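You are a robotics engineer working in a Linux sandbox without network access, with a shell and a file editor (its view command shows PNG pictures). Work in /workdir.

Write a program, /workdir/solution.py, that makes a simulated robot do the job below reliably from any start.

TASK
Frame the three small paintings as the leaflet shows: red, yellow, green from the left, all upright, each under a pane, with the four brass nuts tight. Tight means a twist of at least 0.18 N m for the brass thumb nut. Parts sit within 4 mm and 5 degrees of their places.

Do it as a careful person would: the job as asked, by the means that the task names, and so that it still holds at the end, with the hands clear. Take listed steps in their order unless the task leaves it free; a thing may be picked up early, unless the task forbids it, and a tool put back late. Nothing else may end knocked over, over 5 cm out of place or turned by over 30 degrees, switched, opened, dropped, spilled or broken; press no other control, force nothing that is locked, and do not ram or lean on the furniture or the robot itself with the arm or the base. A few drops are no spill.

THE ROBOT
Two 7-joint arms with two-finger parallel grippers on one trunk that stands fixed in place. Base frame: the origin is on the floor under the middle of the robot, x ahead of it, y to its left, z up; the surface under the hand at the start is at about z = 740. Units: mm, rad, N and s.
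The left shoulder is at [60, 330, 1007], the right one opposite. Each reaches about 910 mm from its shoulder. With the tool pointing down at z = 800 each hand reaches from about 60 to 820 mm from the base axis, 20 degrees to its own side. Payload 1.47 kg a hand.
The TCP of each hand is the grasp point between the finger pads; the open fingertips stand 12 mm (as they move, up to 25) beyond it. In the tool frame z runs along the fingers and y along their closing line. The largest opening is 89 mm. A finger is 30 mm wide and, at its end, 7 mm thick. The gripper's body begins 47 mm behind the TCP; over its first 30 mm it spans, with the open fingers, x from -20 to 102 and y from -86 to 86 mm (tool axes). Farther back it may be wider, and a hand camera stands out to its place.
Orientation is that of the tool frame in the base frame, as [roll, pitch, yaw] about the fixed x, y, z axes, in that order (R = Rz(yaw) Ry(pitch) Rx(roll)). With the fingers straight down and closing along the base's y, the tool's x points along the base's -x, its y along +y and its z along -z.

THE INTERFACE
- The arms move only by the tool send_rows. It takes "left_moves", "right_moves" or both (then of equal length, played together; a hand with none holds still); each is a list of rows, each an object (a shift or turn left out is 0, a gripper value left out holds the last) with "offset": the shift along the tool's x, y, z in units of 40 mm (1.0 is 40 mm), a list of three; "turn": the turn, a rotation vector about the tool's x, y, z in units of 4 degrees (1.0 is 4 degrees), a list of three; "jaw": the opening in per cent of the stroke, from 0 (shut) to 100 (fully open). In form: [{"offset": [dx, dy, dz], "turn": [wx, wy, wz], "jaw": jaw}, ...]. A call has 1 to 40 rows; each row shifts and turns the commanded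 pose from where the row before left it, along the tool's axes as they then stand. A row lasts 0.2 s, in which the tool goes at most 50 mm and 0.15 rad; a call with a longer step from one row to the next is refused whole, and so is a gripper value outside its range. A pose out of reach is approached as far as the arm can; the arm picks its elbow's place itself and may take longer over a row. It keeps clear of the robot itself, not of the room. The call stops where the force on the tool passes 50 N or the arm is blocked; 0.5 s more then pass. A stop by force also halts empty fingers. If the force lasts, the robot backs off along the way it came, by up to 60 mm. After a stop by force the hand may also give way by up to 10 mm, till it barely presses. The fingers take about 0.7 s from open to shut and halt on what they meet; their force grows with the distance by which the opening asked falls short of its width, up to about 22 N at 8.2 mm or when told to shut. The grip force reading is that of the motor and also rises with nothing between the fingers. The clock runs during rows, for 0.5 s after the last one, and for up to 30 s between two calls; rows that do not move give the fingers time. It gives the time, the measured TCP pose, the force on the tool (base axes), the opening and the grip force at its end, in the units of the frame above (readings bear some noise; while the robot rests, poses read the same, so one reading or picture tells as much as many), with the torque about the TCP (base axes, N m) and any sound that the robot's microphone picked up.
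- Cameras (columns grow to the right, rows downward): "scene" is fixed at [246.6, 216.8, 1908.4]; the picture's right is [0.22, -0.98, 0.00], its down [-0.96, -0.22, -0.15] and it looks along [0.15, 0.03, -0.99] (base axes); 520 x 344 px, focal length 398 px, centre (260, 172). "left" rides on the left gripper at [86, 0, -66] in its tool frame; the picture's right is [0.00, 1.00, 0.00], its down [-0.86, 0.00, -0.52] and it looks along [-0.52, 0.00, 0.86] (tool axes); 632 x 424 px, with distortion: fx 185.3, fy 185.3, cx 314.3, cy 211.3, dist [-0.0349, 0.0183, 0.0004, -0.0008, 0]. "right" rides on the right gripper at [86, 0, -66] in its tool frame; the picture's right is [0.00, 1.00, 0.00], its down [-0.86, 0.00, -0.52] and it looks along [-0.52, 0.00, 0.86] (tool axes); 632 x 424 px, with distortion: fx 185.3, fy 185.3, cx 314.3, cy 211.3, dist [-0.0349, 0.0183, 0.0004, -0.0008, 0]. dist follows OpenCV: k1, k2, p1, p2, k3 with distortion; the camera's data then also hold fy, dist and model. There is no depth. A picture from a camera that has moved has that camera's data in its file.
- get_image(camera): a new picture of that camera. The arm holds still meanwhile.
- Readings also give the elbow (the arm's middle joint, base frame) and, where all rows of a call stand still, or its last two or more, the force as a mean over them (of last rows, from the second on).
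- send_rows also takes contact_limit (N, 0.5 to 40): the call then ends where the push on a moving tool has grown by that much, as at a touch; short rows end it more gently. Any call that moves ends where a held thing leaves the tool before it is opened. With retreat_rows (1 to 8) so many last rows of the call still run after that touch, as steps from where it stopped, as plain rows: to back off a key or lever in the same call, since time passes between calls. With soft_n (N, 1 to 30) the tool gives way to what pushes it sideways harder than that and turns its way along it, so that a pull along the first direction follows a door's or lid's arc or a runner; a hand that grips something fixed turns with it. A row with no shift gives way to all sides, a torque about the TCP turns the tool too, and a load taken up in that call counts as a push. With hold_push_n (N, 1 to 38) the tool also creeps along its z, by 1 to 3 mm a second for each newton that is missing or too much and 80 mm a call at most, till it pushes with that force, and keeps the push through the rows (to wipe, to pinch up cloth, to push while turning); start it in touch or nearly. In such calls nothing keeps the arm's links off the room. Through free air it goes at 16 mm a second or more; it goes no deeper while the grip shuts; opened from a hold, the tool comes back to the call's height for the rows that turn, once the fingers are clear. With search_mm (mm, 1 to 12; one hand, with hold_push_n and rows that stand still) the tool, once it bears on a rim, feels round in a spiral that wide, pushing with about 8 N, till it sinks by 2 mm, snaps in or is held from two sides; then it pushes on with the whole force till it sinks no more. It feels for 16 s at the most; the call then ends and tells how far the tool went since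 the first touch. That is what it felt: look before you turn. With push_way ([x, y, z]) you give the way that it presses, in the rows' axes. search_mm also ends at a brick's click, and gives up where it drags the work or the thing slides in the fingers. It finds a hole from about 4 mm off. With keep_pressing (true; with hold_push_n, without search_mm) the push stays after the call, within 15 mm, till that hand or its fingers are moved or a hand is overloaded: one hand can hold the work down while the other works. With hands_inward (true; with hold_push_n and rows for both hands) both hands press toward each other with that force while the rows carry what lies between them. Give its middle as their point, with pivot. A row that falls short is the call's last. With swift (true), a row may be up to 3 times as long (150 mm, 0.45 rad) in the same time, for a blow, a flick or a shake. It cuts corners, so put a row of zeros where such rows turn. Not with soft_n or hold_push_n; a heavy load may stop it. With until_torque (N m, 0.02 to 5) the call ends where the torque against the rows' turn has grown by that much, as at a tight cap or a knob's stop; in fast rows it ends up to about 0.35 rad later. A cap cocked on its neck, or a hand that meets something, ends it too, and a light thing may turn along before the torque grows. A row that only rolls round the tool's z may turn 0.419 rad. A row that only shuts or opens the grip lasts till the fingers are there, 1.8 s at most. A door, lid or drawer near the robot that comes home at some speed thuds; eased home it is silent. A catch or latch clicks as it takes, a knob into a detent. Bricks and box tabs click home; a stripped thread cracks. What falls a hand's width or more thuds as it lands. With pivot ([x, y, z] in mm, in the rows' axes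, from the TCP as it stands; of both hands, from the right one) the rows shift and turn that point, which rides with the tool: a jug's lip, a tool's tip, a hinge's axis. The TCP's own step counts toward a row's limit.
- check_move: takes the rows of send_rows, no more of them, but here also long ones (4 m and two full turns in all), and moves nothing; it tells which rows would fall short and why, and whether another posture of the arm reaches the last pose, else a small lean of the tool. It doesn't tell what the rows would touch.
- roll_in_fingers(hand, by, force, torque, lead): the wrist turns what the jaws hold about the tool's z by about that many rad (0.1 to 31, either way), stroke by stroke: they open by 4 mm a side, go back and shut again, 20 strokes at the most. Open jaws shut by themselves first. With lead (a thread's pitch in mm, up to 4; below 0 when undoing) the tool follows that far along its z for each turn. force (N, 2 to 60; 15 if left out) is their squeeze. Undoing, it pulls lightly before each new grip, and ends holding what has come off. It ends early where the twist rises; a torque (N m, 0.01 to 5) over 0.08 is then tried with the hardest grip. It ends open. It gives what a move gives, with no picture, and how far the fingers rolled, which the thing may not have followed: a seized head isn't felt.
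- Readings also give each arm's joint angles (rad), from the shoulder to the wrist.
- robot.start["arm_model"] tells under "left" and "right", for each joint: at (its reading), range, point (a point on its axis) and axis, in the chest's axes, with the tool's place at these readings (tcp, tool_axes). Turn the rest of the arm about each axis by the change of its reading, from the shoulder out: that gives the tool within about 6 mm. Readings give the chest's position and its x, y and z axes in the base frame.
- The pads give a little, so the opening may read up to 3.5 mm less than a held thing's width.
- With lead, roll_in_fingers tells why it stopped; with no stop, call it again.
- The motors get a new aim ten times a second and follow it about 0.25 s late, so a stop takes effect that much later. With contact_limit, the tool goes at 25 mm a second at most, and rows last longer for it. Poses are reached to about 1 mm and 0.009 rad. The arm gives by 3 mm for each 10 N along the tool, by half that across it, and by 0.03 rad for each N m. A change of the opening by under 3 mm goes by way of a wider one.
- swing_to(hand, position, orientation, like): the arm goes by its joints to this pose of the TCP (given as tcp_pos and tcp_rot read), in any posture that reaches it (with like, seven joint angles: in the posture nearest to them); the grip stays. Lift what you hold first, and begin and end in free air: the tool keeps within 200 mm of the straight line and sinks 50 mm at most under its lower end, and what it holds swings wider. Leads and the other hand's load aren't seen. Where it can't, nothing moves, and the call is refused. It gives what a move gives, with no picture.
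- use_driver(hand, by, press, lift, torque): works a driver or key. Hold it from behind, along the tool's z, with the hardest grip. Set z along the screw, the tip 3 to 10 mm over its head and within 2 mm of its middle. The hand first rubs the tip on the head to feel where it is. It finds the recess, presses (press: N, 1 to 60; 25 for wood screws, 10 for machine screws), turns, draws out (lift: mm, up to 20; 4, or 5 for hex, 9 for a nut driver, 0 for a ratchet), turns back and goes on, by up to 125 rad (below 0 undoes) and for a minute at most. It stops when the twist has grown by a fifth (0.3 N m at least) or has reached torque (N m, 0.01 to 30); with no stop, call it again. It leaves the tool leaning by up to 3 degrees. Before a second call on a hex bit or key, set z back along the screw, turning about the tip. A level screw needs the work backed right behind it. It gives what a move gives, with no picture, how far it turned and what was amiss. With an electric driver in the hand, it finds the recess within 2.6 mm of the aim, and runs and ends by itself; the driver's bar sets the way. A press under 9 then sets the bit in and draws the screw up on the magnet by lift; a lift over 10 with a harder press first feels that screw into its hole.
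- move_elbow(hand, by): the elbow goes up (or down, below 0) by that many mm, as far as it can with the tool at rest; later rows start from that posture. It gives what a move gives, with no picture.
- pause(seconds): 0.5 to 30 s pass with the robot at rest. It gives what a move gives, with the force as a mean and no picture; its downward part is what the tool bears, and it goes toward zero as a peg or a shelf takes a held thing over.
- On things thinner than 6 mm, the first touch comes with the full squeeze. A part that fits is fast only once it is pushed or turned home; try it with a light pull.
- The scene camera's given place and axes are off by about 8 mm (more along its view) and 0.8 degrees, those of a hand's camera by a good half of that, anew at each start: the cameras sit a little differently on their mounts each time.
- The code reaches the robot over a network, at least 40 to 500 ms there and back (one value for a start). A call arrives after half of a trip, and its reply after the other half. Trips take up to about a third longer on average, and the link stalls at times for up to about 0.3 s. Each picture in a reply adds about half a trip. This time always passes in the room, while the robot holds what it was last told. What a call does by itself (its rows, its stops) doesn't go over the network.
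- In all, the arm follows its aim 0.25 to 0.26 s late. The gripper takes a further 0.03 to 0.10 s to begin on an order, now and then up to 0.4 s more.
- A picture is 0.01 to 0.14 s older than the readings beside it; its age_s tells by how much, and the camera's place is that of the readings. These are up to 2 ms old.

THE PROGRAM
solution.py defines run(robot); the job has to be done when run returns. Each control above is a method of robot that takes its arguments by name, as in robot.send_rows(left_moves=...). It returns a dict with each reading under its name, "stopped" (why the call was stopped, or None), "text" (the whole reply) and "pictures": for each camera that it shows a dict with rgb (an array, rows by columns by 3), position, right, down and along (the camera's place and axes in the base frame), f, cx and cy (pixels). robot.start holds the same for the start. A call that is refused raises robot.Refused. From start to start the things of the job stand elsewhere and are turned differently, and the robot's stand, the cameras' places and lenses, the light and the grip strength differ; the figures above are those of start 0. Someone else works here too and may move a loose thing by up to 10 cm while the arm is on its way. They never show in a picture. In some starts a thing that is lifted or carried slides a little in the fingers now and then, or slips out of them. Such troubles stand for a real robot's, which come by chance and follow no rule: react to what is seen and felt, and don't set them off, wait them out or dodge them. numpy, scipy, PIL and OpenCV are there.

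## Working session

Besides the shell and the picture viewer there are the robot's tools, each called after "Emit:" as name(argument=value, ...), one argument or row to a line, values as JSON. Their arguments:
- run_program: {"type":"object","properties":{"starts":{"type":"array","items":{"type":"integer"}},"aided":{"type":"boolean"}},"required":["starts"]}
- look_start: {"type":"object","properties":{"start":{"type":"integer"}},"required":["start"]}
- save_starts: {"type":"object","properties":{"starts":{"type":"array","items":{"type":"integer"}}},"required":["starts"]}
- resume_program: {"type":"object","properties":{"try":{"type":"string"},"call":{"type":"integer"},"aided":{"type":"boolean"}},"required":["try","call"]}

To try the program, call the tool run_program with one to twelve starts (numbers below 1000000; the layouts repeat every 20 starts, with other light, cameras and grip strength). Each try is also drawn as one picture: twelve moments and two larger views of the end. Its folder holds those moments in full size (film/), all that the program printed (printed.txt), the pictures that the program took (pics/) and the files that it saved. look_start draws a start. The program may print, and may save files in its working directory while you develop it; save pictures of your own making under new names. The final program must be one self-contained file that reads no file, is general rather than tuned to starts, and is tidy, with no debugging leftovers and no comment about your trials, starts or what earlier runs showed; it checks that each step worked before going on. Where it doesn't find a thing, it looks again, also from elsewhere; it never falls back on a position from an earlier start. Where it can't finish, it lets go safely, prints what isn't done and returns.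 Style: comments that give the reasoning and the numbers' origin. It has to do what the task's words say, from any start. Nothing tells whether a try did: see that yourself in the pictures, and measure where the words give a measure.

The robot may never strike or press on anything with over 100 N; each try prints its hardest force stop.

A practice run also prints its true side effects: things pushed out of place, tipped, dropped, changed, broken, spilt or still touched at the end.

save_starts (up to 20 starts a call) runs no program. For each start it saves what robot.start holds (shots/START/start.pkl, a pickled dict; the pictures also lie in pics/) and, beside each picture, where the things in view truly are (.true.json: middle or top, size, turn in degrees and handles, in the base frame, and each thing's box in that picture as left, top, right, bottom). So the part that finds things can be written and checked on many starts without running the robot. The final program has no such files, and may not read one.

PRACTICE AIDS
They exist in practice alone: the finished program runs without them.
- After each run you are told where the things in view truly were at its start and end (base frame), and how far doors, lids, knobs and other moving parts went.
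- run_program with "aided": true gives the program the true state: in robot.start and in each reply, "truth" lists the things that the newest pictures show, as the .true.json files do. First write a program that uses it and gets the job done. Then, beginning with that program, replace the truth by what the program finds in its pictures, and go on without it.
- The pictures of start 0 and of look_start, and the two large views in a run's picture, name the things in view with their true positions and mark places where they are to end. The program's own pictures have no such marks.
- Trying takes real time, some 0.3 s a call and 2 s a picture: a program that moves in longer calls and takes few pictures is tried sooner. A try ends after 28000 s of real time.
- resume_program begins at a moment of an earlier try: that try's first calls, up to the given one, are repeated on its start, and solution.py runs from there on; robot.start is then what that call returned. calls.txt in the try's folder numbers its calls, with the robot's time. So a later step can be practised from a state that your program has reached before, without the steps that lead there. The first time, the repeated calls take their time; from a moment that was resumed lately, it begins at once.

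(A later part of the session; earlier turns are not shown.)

View /workdir/view/leaf1.png

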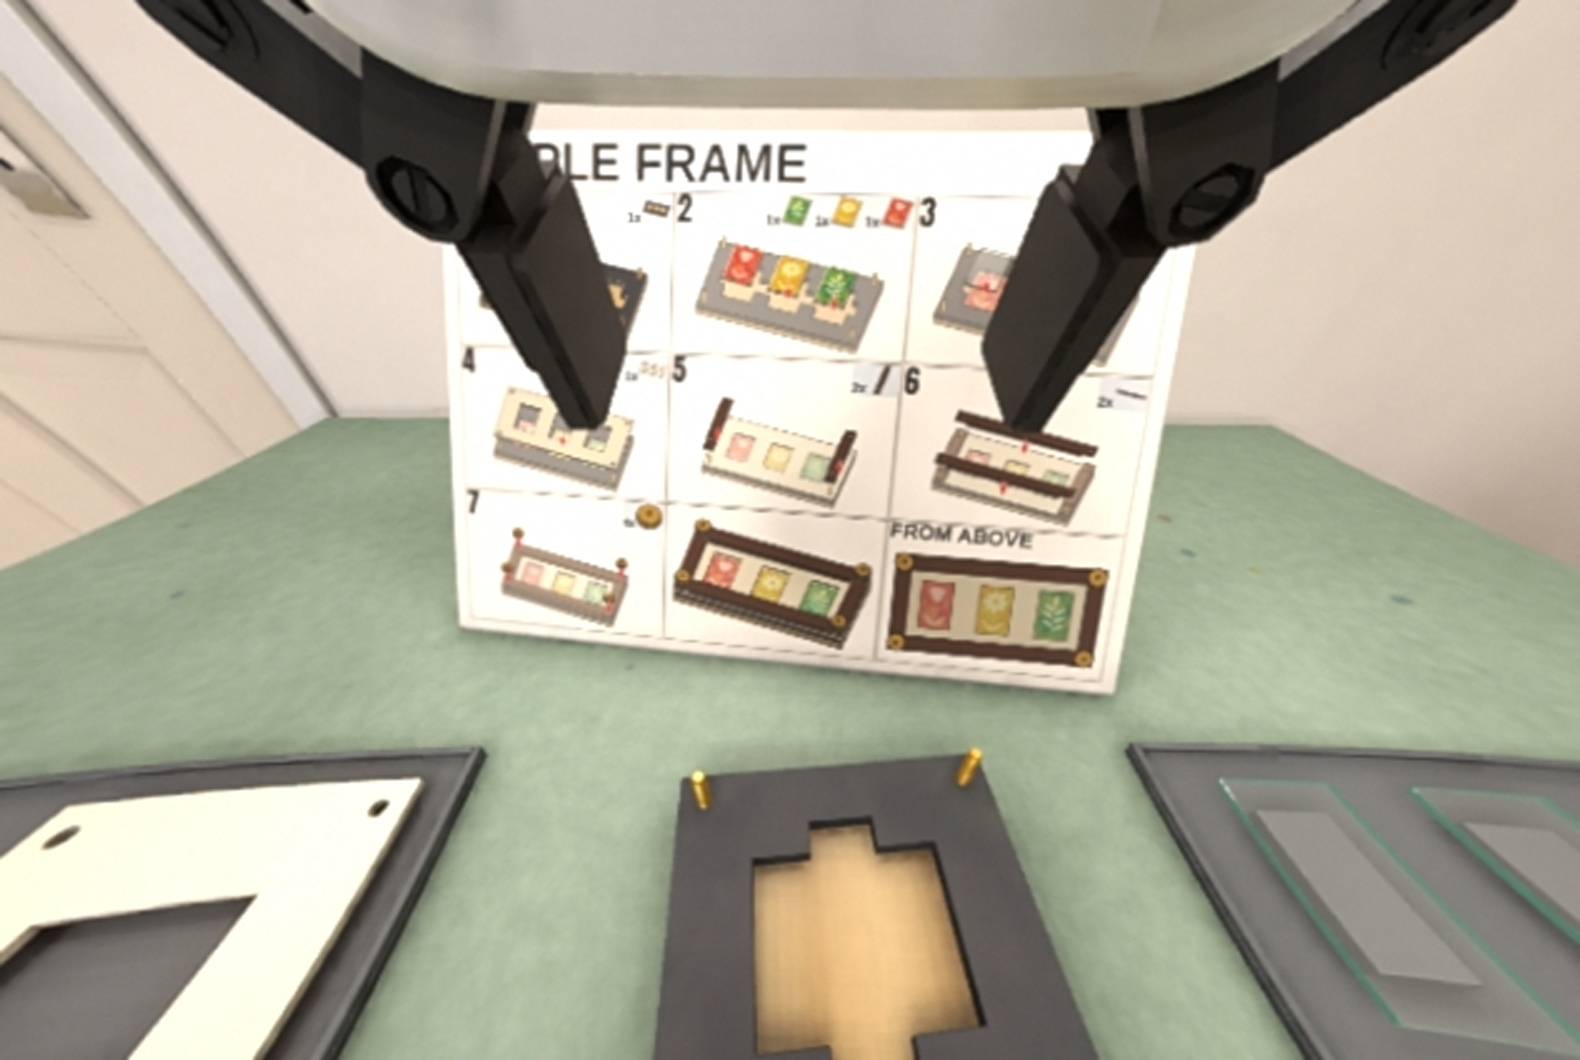

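View /workdir/view/back1.png

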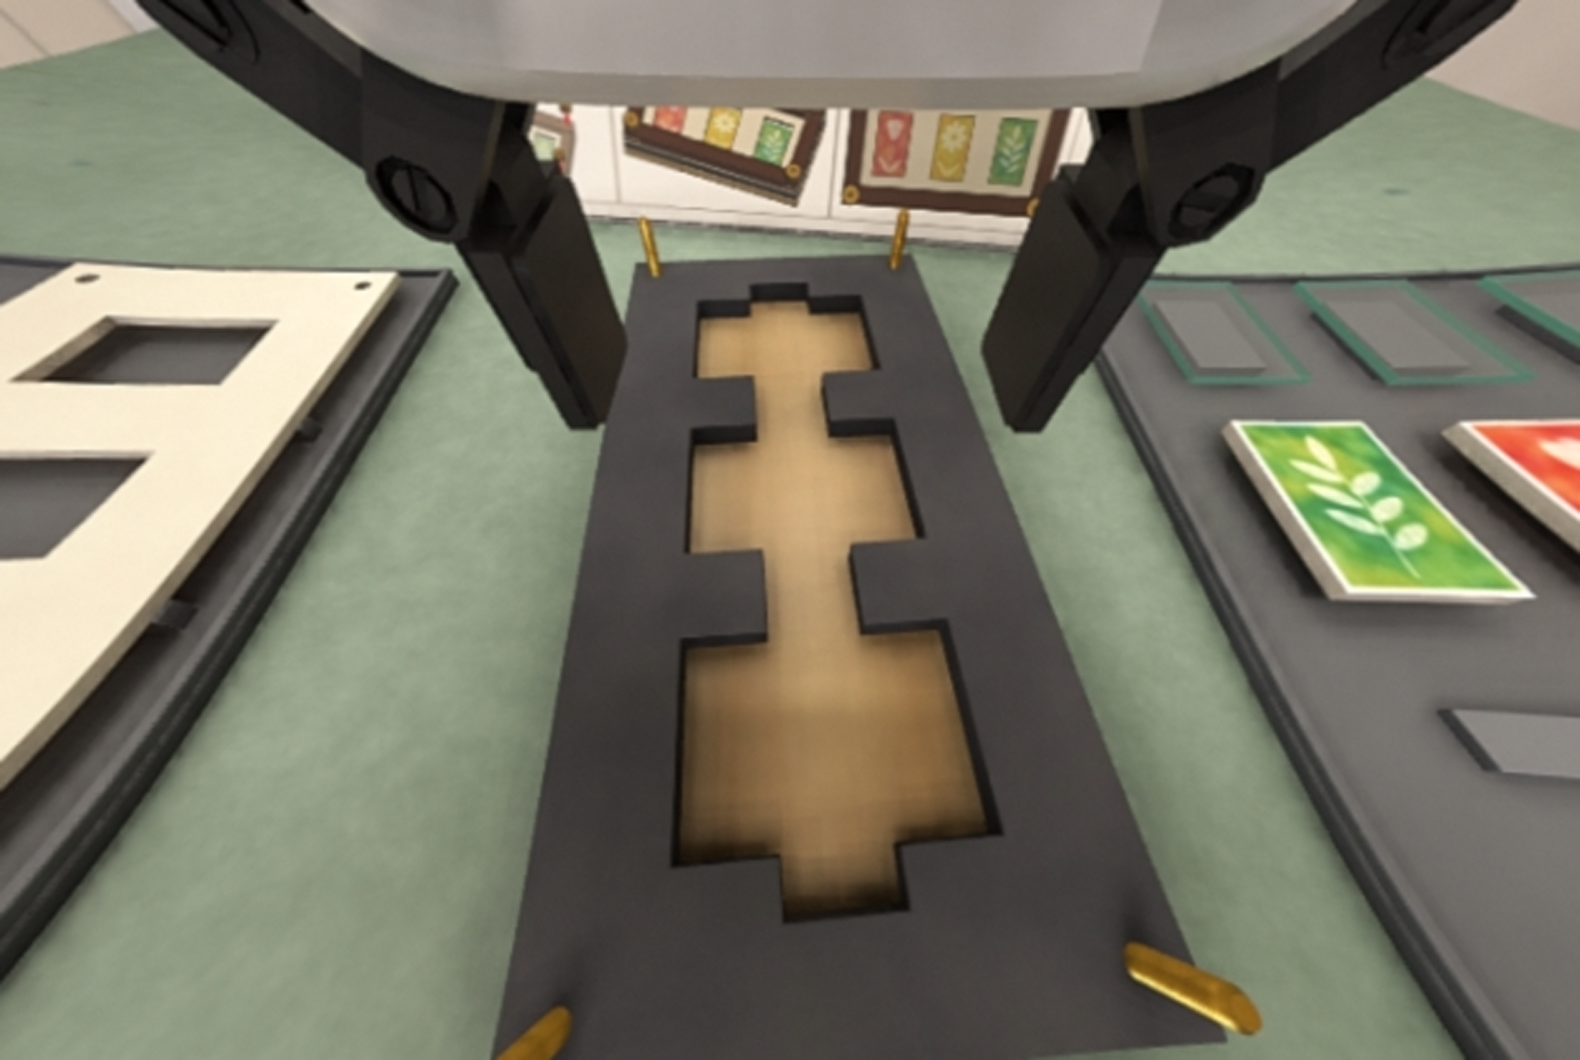

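View /workdir/view/nuts0.png

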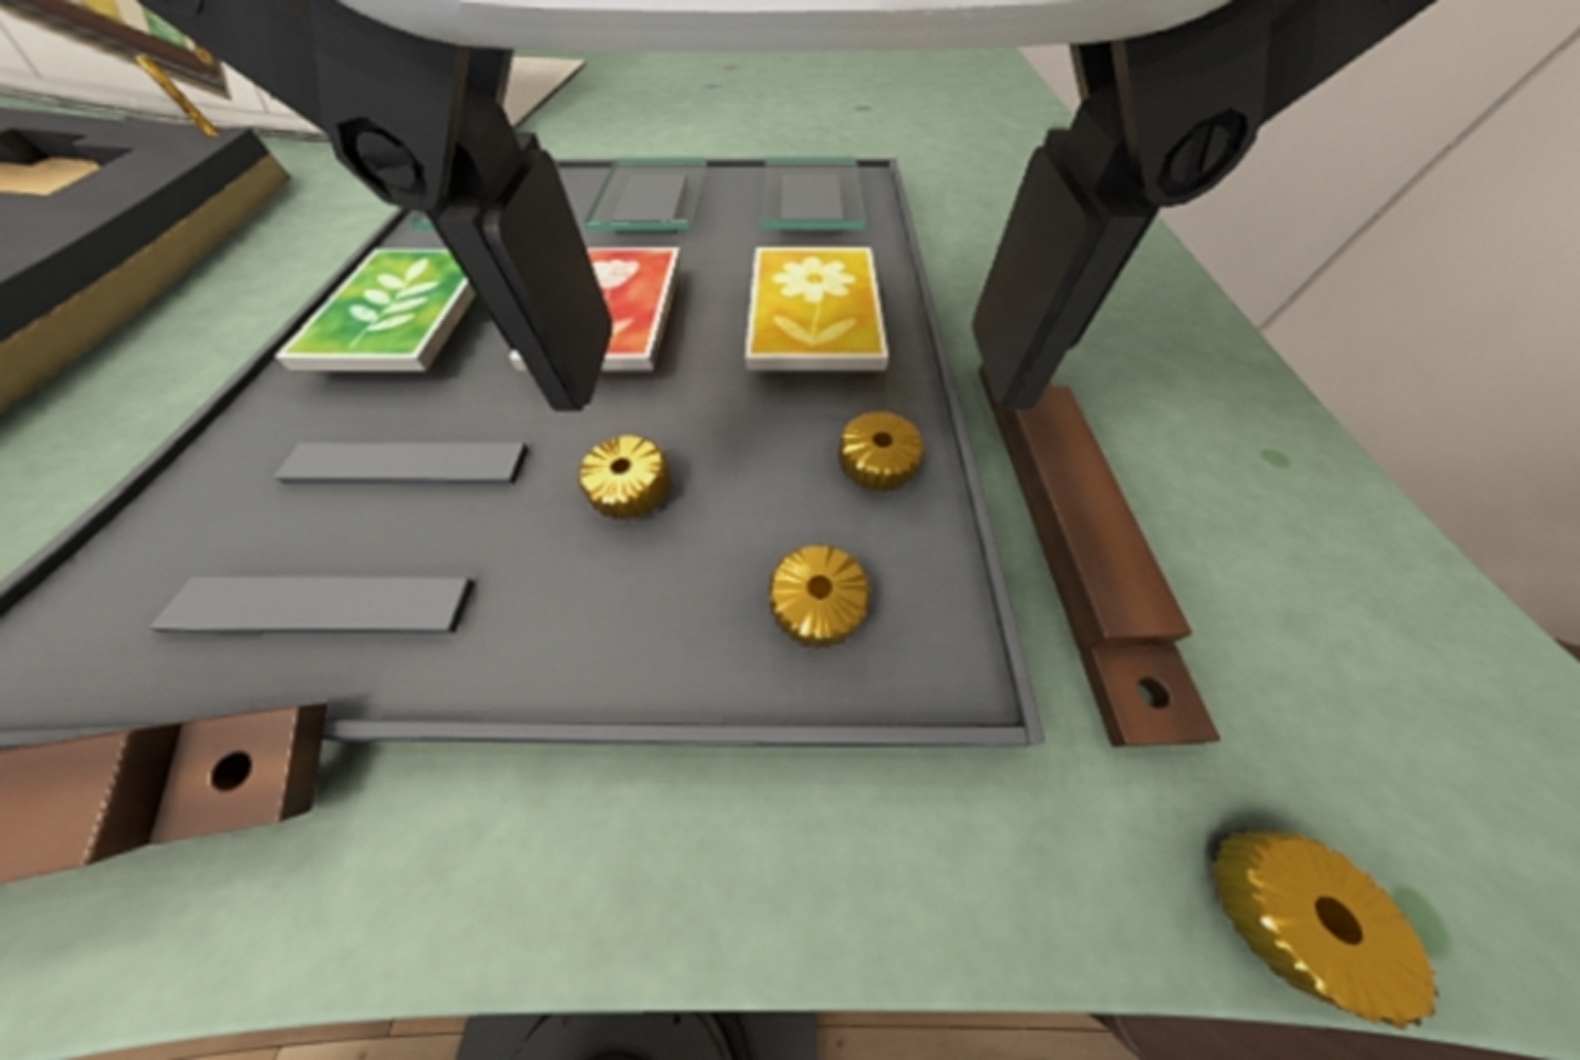

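View /workdir/view/long0.png

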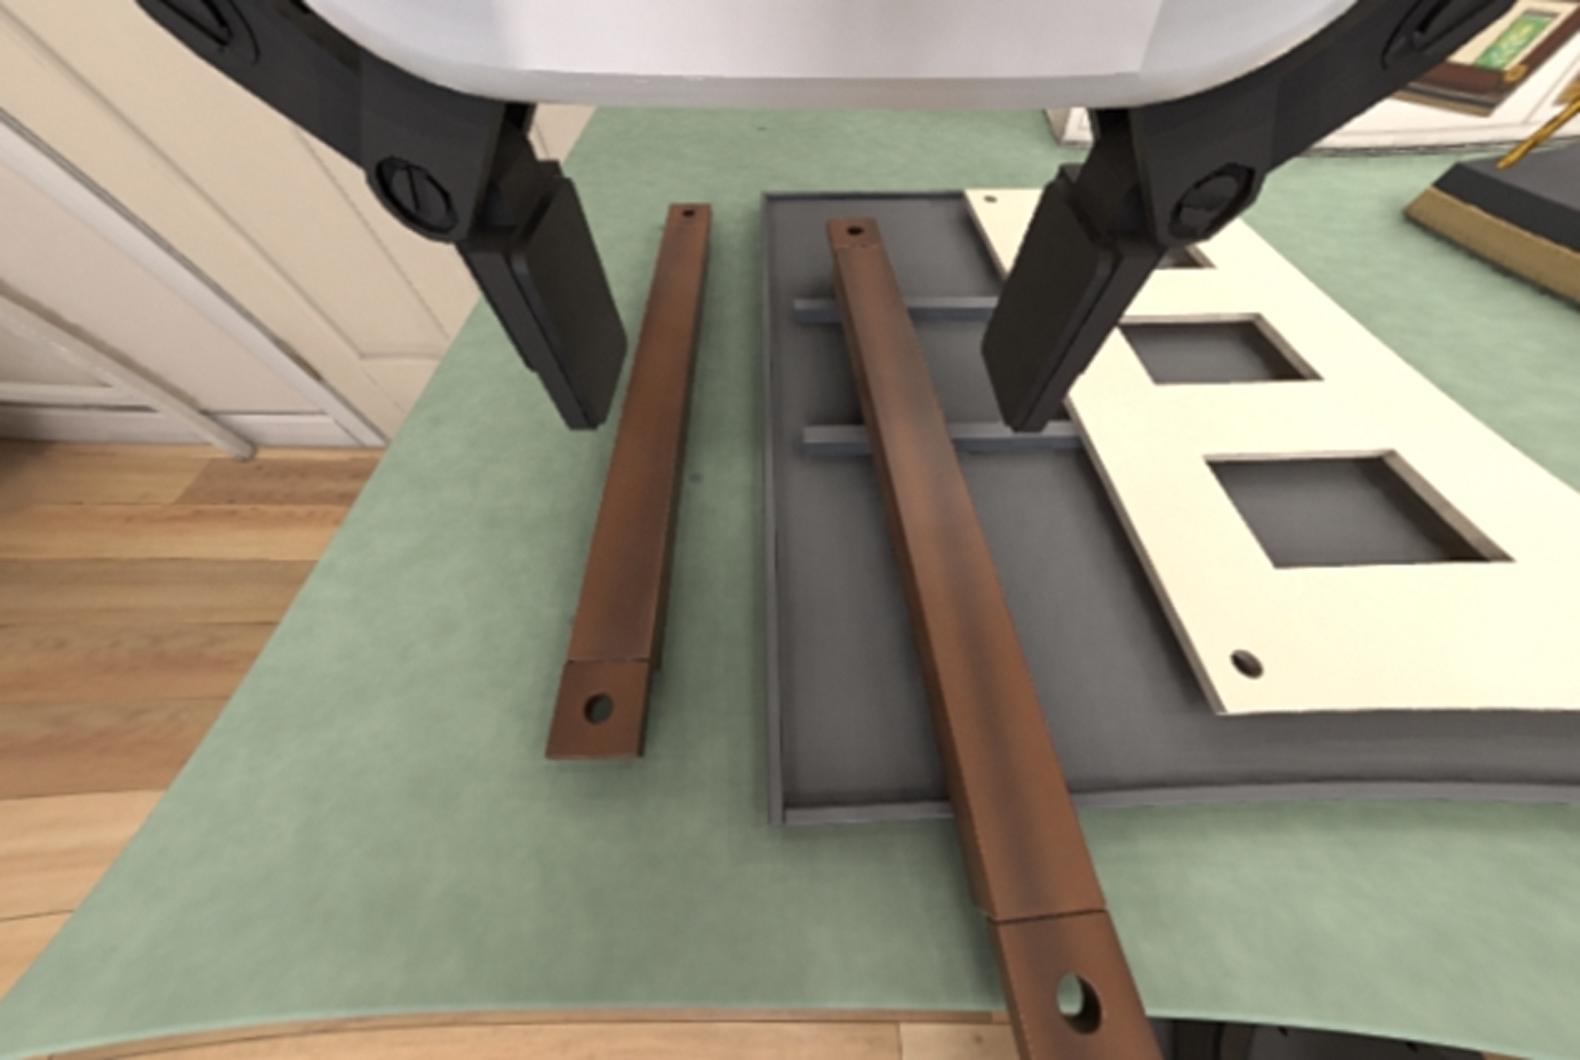

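View /workdir/view/short0.png

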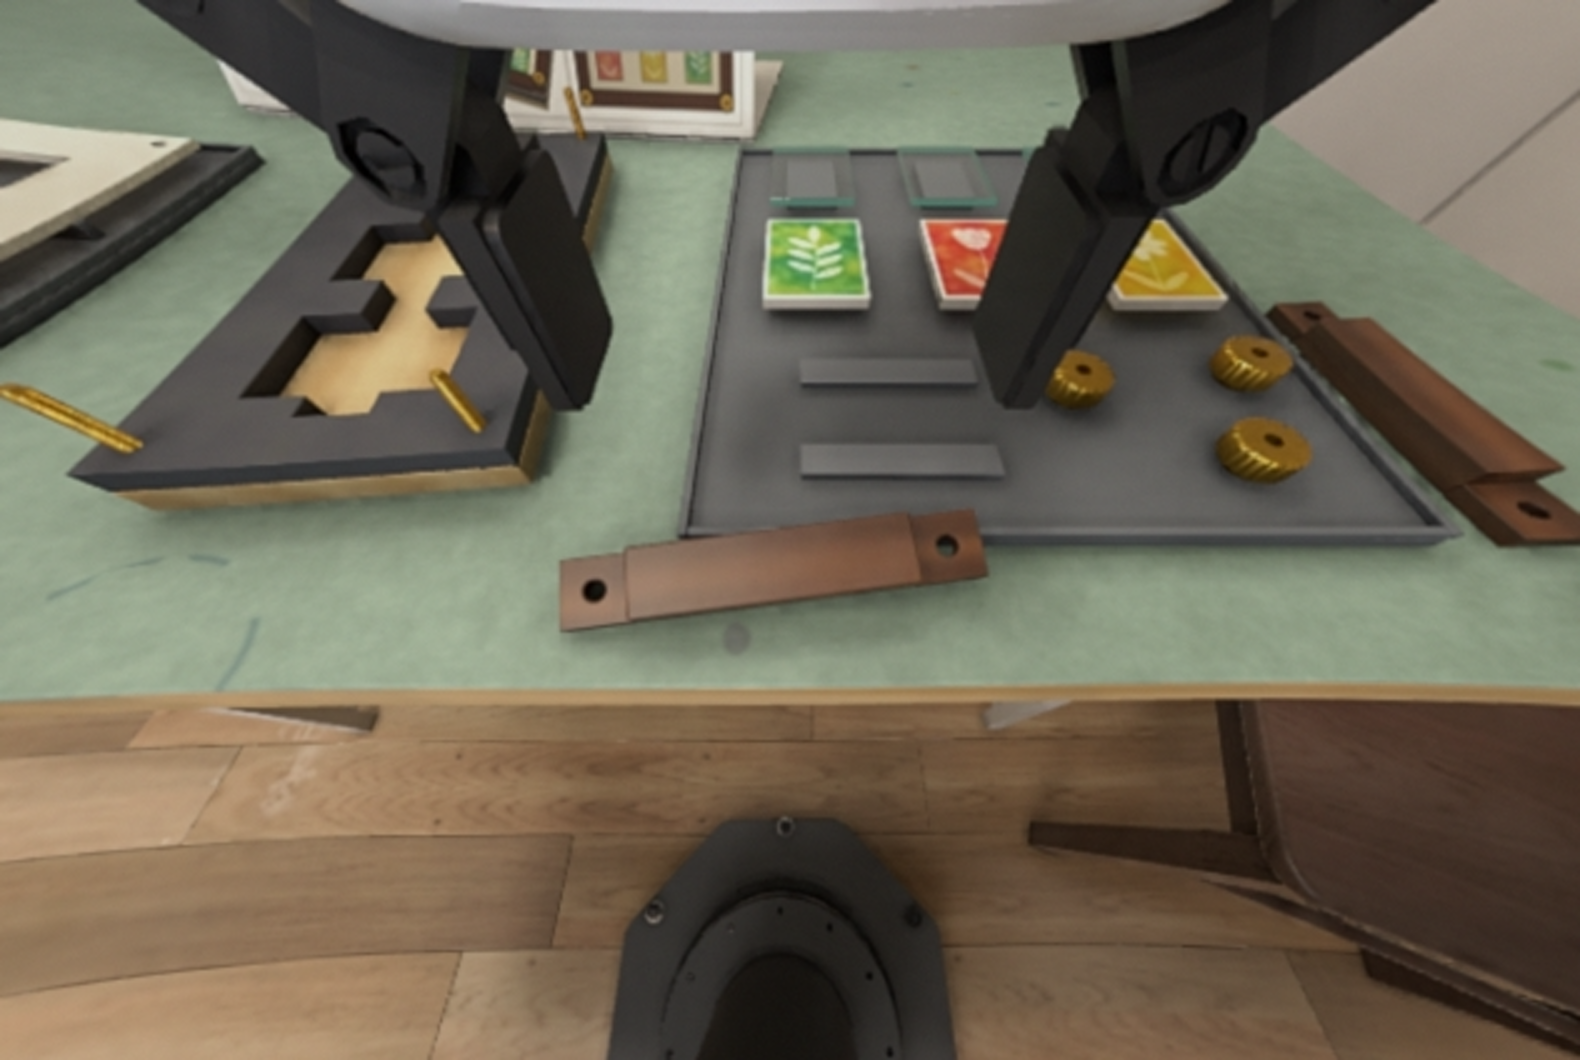

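View /workdir/view/paint0.png

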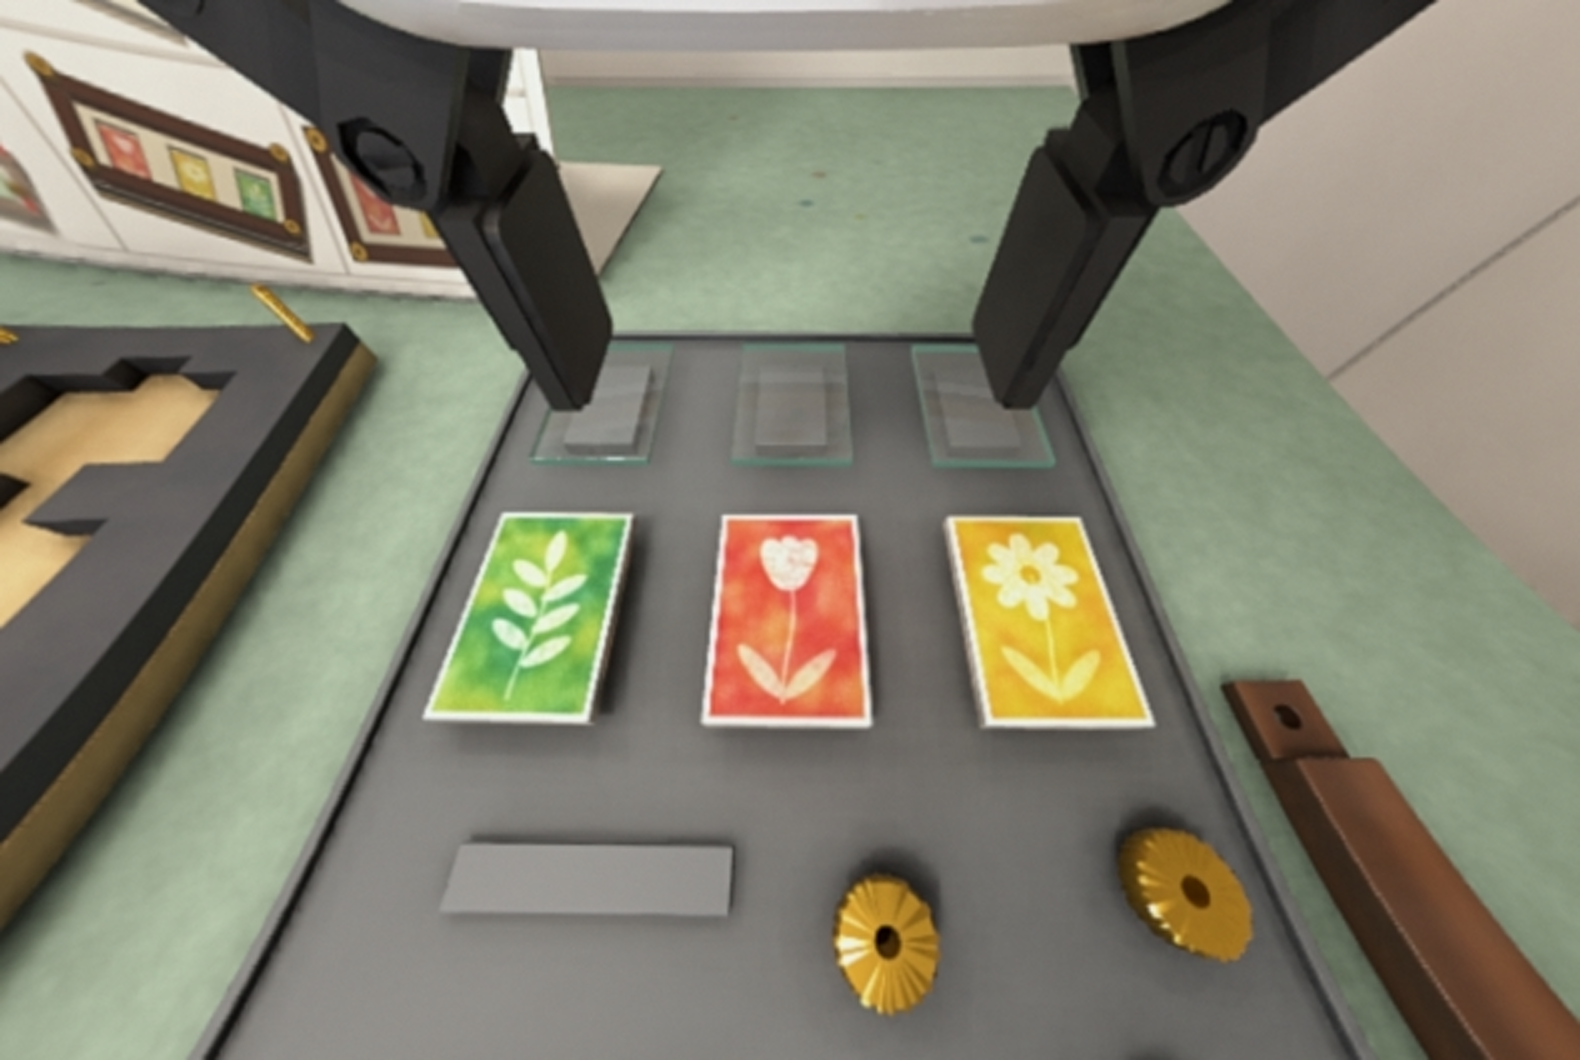

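```bash
cd /workdir; cat > solution.py <<'E'
import numpy as np, pickle
from scipy.spatial.transform import Rotation as Rot
np.set_printoptions(precision=2,suppress=True)
def down(yaw_deg=0, pitch=0):
    return (Rot.from_euler('z',yaw_deg,degrees=True)*Rot.from_euler('y',pitch,degrees=True)*Rot.from_euler('xyz',[np.pi,0,np.pi])).as_matrix()

class Arm:
    def __init__(s,robot,side):
        s.r=robot; s.side=side; s.last=robot.start
        s.cp,s.cR=s.pose()
    def pose(s):
        return np.array(s.last[s.side+'_tcp_pos']), Rot.from_euler('xyz',s.last[s.side+'_tcp_rot']).as_matrix()
    def rows(s,p,R,jaw=None,step=40):
        p0,R0=s.cp,s.cR; p=np.array(p,float)
        rv=Rot.from_matrix(R0.T@R).as_rotvec()
        n=int(max(1,np.ceil(np.linalg.norm(p-p0)/step),np.ceil(np.linalg.norm(rv)/0.13)))
        rows=[]; Rc=R0
        for i in range(n):
            row={'offset':list(Rc.T@(p-p0)/n/40),'turn':list(np.degrees(rv/n)/4)}
            if jaw is not None: row['jaw']=jaw
            rows.append(row); Rc=Rc@Rot.from_rotvec(rv/n).as_matrix()
        return rows
    def go(s,p,R,jaw=None,step=40,**kw):
        rows=s.rows(p,R,jaw,step)
        s.last=s.r.send_rows(**{s.side+'_moves':rows},**kw)
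        s.cp,s.cR=np.array(p,float),R
        s.rep('go %s'%p)
        return s.last
    def rep(s,tag):
        p,R=s.pose()
        print(s.side,tag,'t',s.last['clock'],'pos',p,'err',p-s.cp,np.degrees(Rot.from_matrix(R@s.cR.T).as_rotvec()),'w',s.last[s.side+'_width'],'F',s.last[s.side+'_wrist_force'],s.last['stopped'])
    def still(s,n=2,jaw=None):
        s.last=s.r.send_rows(**{s.side+'_moves':[{'offset':[0,0,0]} if jaw is None else {'jaw':jaw}]*n}); s.rep('still')
    def pause(s,t=0.5):
        s.last=s.r.pause(seconds=t); s.rep('pause')

def run(robot):
    L=Arm(robot,'left'); R=Arm(robot,'right')
    L.go([520,200,900],down(0,0)); L.pause(); L.pause(); L.still(); L.still(); L.pause()
    L.go([420,250,850],down(0,0)); L.pause(); L.still(); L.pause()
    for i in range(4):
        L.go([420+0.5*(i+1),250,850],down(0,0))
    for i in range(4):
        L.go([422-0.5*(i+1),250,850],down(0,0))
    L.go([400,280,850],down(90,0)); L.pause(); L.still()
    L.go([400,280,790],down(90,0)); L.pause(); L.still()
    for jaw in (100,80,60,45,27,10,0):
        L.go([300,280,785],down(90,0)); L.still(1,jaw)
        r=L.go([300,280,745],down(90,0),step=2,contact_limit=3); print(r['text'] if jaw==100 else '')
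        L.pause()
        L.cp,L.cR=L.pose()[0],L.cR
        L.still()
    L.go([300,280,900],down(90,0),jaw=100); L.still()
    # reach
    for d in (680,700,710,720,730,750):
        for yaw in (90,180,270):
            p=[60+d,330,790]
            rows=[]
            r1=L.rows([500,330,900],down(90),step=400)
            c=(L.cp,L.cR)
            rows=[{'offset':list(L.cR.T@(np.array(p)-L.cp)/40),'turn':[0,0,-(yaw-90)/4]}]
            r=robot.check_move(left_moves=rows)
            print(d,yaw,{k:v for k,v in r.items() if k!='truth'})
    L.go([500,500,900],down(90)); L.go([700,620,850],down(90)); L.pause(); L.go([710,620,790],down(90)); L.pause(); print(L.last['text'])
    L.go([720,620,790],down(90)); L.pause(); L.go([730,620,790],down(90)); L.pause(); print(L.last['text'])
    L.go([700,620,850],down(90)); L.pause();
E
```

```text
(no output)
```

Emit:
run_program(
  starts=[0],
)

```text
start 0: the program ran to its end; ended at 95 s after 90 calls; force stops 0; side effects: none; picture: runs/004_start0/film.png
truly, at the start (base frame, mm): frame back middle [494.0, 169.0, 765.0], turned -175.0 degrees; red painting middle [490.0, -120.0, 757.0], turned -91.0 degrees; acrylic pane middle [596.0, -34.0, 756.0], turned -91.0 degrees; yellow painting middle [490.0, -207.0, 757.0], turned -91.0 degrees; acrylic pane middle [595.0, -121.0, 756.0], turned -91.0 degrees; green painting middle [491.0, -33.0, 757.0], turned -91.0 degrees; acrylic pane middle [595.0, -208.0, 756.0], turned -91.0 degrees; window mount middle [484.0, 445.0, 756.0], turned 3.0 degrees; short frame rail middle [312.0, -13.0, 753.0], turned 97.0 degrees; long frame rail middle [470.0, 679.0, 747.0], turned 2.0 degrees; short frame rail middle [396.0, -289.0, 747.0], turned 2.0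 degrees; long frame rail middle [415.0, 582.0, 760.0], turned 6.0 degrees; brass thumb nut middle [401.0, -145.0, 753.0], turned -78.0 degrees; brass thumb nut middle [411.0, -226.0, 753.0], turned 89.0 degrees; brass thumb nut middle [361.0, -204.0, 753.0], turned -68.0 degrees; brass thumb nut middle [293.0, -302.0, 747.0], turned 44.0 degrees
truly, at the end (base frame, mm): frame back middle [494.0, 169.0, 765.0], turned -175.0 degrees; red painting middle [490.0, -120.0, 757.0], turned -91.0 degrees; acrylic pane middle [596.0, -34.0, 756.0], turned -91.0 degrees; yellow painting middle [490.0, -207.0, 757.0], turned -91.0 degrees; acrylic pane middle [595.0, -121.0, 756.0], turned -91.0 degrees; green painting middle [491.0, -33.0, 757.0], turned -91.0 degrees; acrylic pane middle [595.0, -208.0, 756.0], turned -91.0 degrees; window mount middle [484.0, 445.0, 756.0], turned 3.0 degrees; short frame rail middle [312.0, -13.0, 753.0], turned 97.0 degrees; long frame rail middle [470.0, 679.0, 747.0], turned 2.0 degrees; short frame rail middle [396.0, -289.0, 747.0], turned 2.0 degrees; long frame rail middle [415.0, 582.0, 760.0], turned 6.0 degrees; brass thumb nut middle [401.0, -145.0, 753.0], turned -78.0 degrees; brass thumb nut middle [411.0, -226.0, 753.0], turned 89.0 degrees; brass thumb nut middle [361.0, -204.0, 753.0], turned -68.0 degrees; brass thumb nut middle [293.0, -302.0, 747.0], turned 44.0 degrees
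one
left go [710, 620, 790] t 86.7 pos [711.2 620.3 789.7] err [ 1.2  0.3 -0.3] [ 0.17  0.09 -0.13] w 88.6 F [0.3, 0.7, -0.1] None
left pause t 87.7 pos [711.3 620.2 790. ] err [1.3 0.2 0. ] [ 0.17  0.03 -0.13] w 88.6 F [0.2, 0.4, 0.5] None
clock: 87.7
left_tcp_pos: [711.3, 620.2, 790.0]
left_tcp_rot: [3.141, 0.003, -1.573]
left_wrist_force: [0.2, 0.4, 0.5]
left_mean force: [-0.09, -0.19, 0.14]
left_torque: [0.03, 0.0, 0.02]
left_width: 88.6
left_gripper_force: 0.0
left_joint angles: [-0.265, 1.173, -0.386, 0.768, 0.37, 1.25, -2.114]
left_elbow: [334.1, 423.9, 1074.6]
right_tcp_pos: [419.4, -196.1, 1085.2]
right_tcp_rot: [-3.142, 0.0, 3.141]
right_wrist_force: [-0.3, 0.6, 0.1]
right_mean force: [0.11, 0.06, -0.21]
right_torque: [0.0, 0.0, 0.02]
right_width: 88.7
right_gripper_force: 0.1
right_joint angles: [1.414, -0.52, -0.803, 2.011, -0.367, 1.513, -2.436]
right_elbow: [81.9, -446.2, 1278.1]
chest position: [-0.1, 0.0, 1007.0]
chest axes: [[1.0, 0.0, 0.0], [0.0, 1.0, 0.0], [0.0, 0.0, 1.0]]
left go [720, 620, 790] t 88.7 pos [720.3 620.3 789.8] err [ 0.3  0.3 -0.2] [ 0.17  0.03 -0.13] w 88.6 F [-0.3, -0.5, 0.0] None
left pause t 89.8 pos [720.3 620.5 790. ] err [0.3 0.5 0. ] [ 0.17  0.03 -0.13] w 88.6 F [0.5, -0.5, 0.6] None
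left go [730, 620, 790] t 90.8 pos [723.1 620.5 789.1] err [-6.9  0.5 -0.9] [ 0.17  0.03 -0.13] w 88.6 F [-0.5, -0.3, -0.4] None
left pause t 91.8 pos [723.  620.2 790. ] err [-7.   0.2  0. ] [ 0.17  0.03 -0.13] w 88.6 F [0.0, 0.1, 0.9] None
clock: 91.8
left_tcp_pos: [723.0, 620.2, 790.0]
left_tcp_rot: [3.141, 0.003, -1.573]
left_wrist_force: [0.0, 0.1, 0.9]
left_mean force: [0.08, -0.07, -0.26]
left_torque: [-0.01, -0.02, -0.01]
left_width: 88.6
left_gripper_force: 0.1
left_joint angles: [-0.36, 1.403, -0.354, 0.312, 0.349, 1.443, -2.04]
left_elbow: [330.1, 452.9, 1008.5]
right_tcp_pos: [419.4, -196.0, 1085.2]
right_tcp_rot: [-3.142, 0.0, 3.141]
right_wrist_force: [0.2, 0.0, 0.1]
right_mean force: [-0.02, 0.32, 0.07]
right_torque: [0.0, 0.02, 0.01]
right_width: 88.7
right_gripper_force: 0.1
right_joint angles: [1.414, -0.52, -0.803, 2.011, -0.367, 1.513, -2.436]
right_elbow: [78.8, -449.0, 1278.0]
chest position: [-0.1, 0.0, 1007.0]
chest axes: [[1.0, 0.0, 0.0], [0.0, 1.0, 0.0], [0.0, 0.0, 1.0]]
left go [700, 620, 850] t 93.7 pos [693.1 620.1 846.8] err [-6.9  0.1 -3.2] [ 0.17  0.03 -0.13] w 88.6 F [-0.3, -0.2, 0.7] None
left pause t 94.8 pos [693.1 619.9 846.3] err [-6.9 -0.1 -3.7] [ 0.17  0.03 -0.13] w 88.6 F [-0.5, 0.4, 0.1] None
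```

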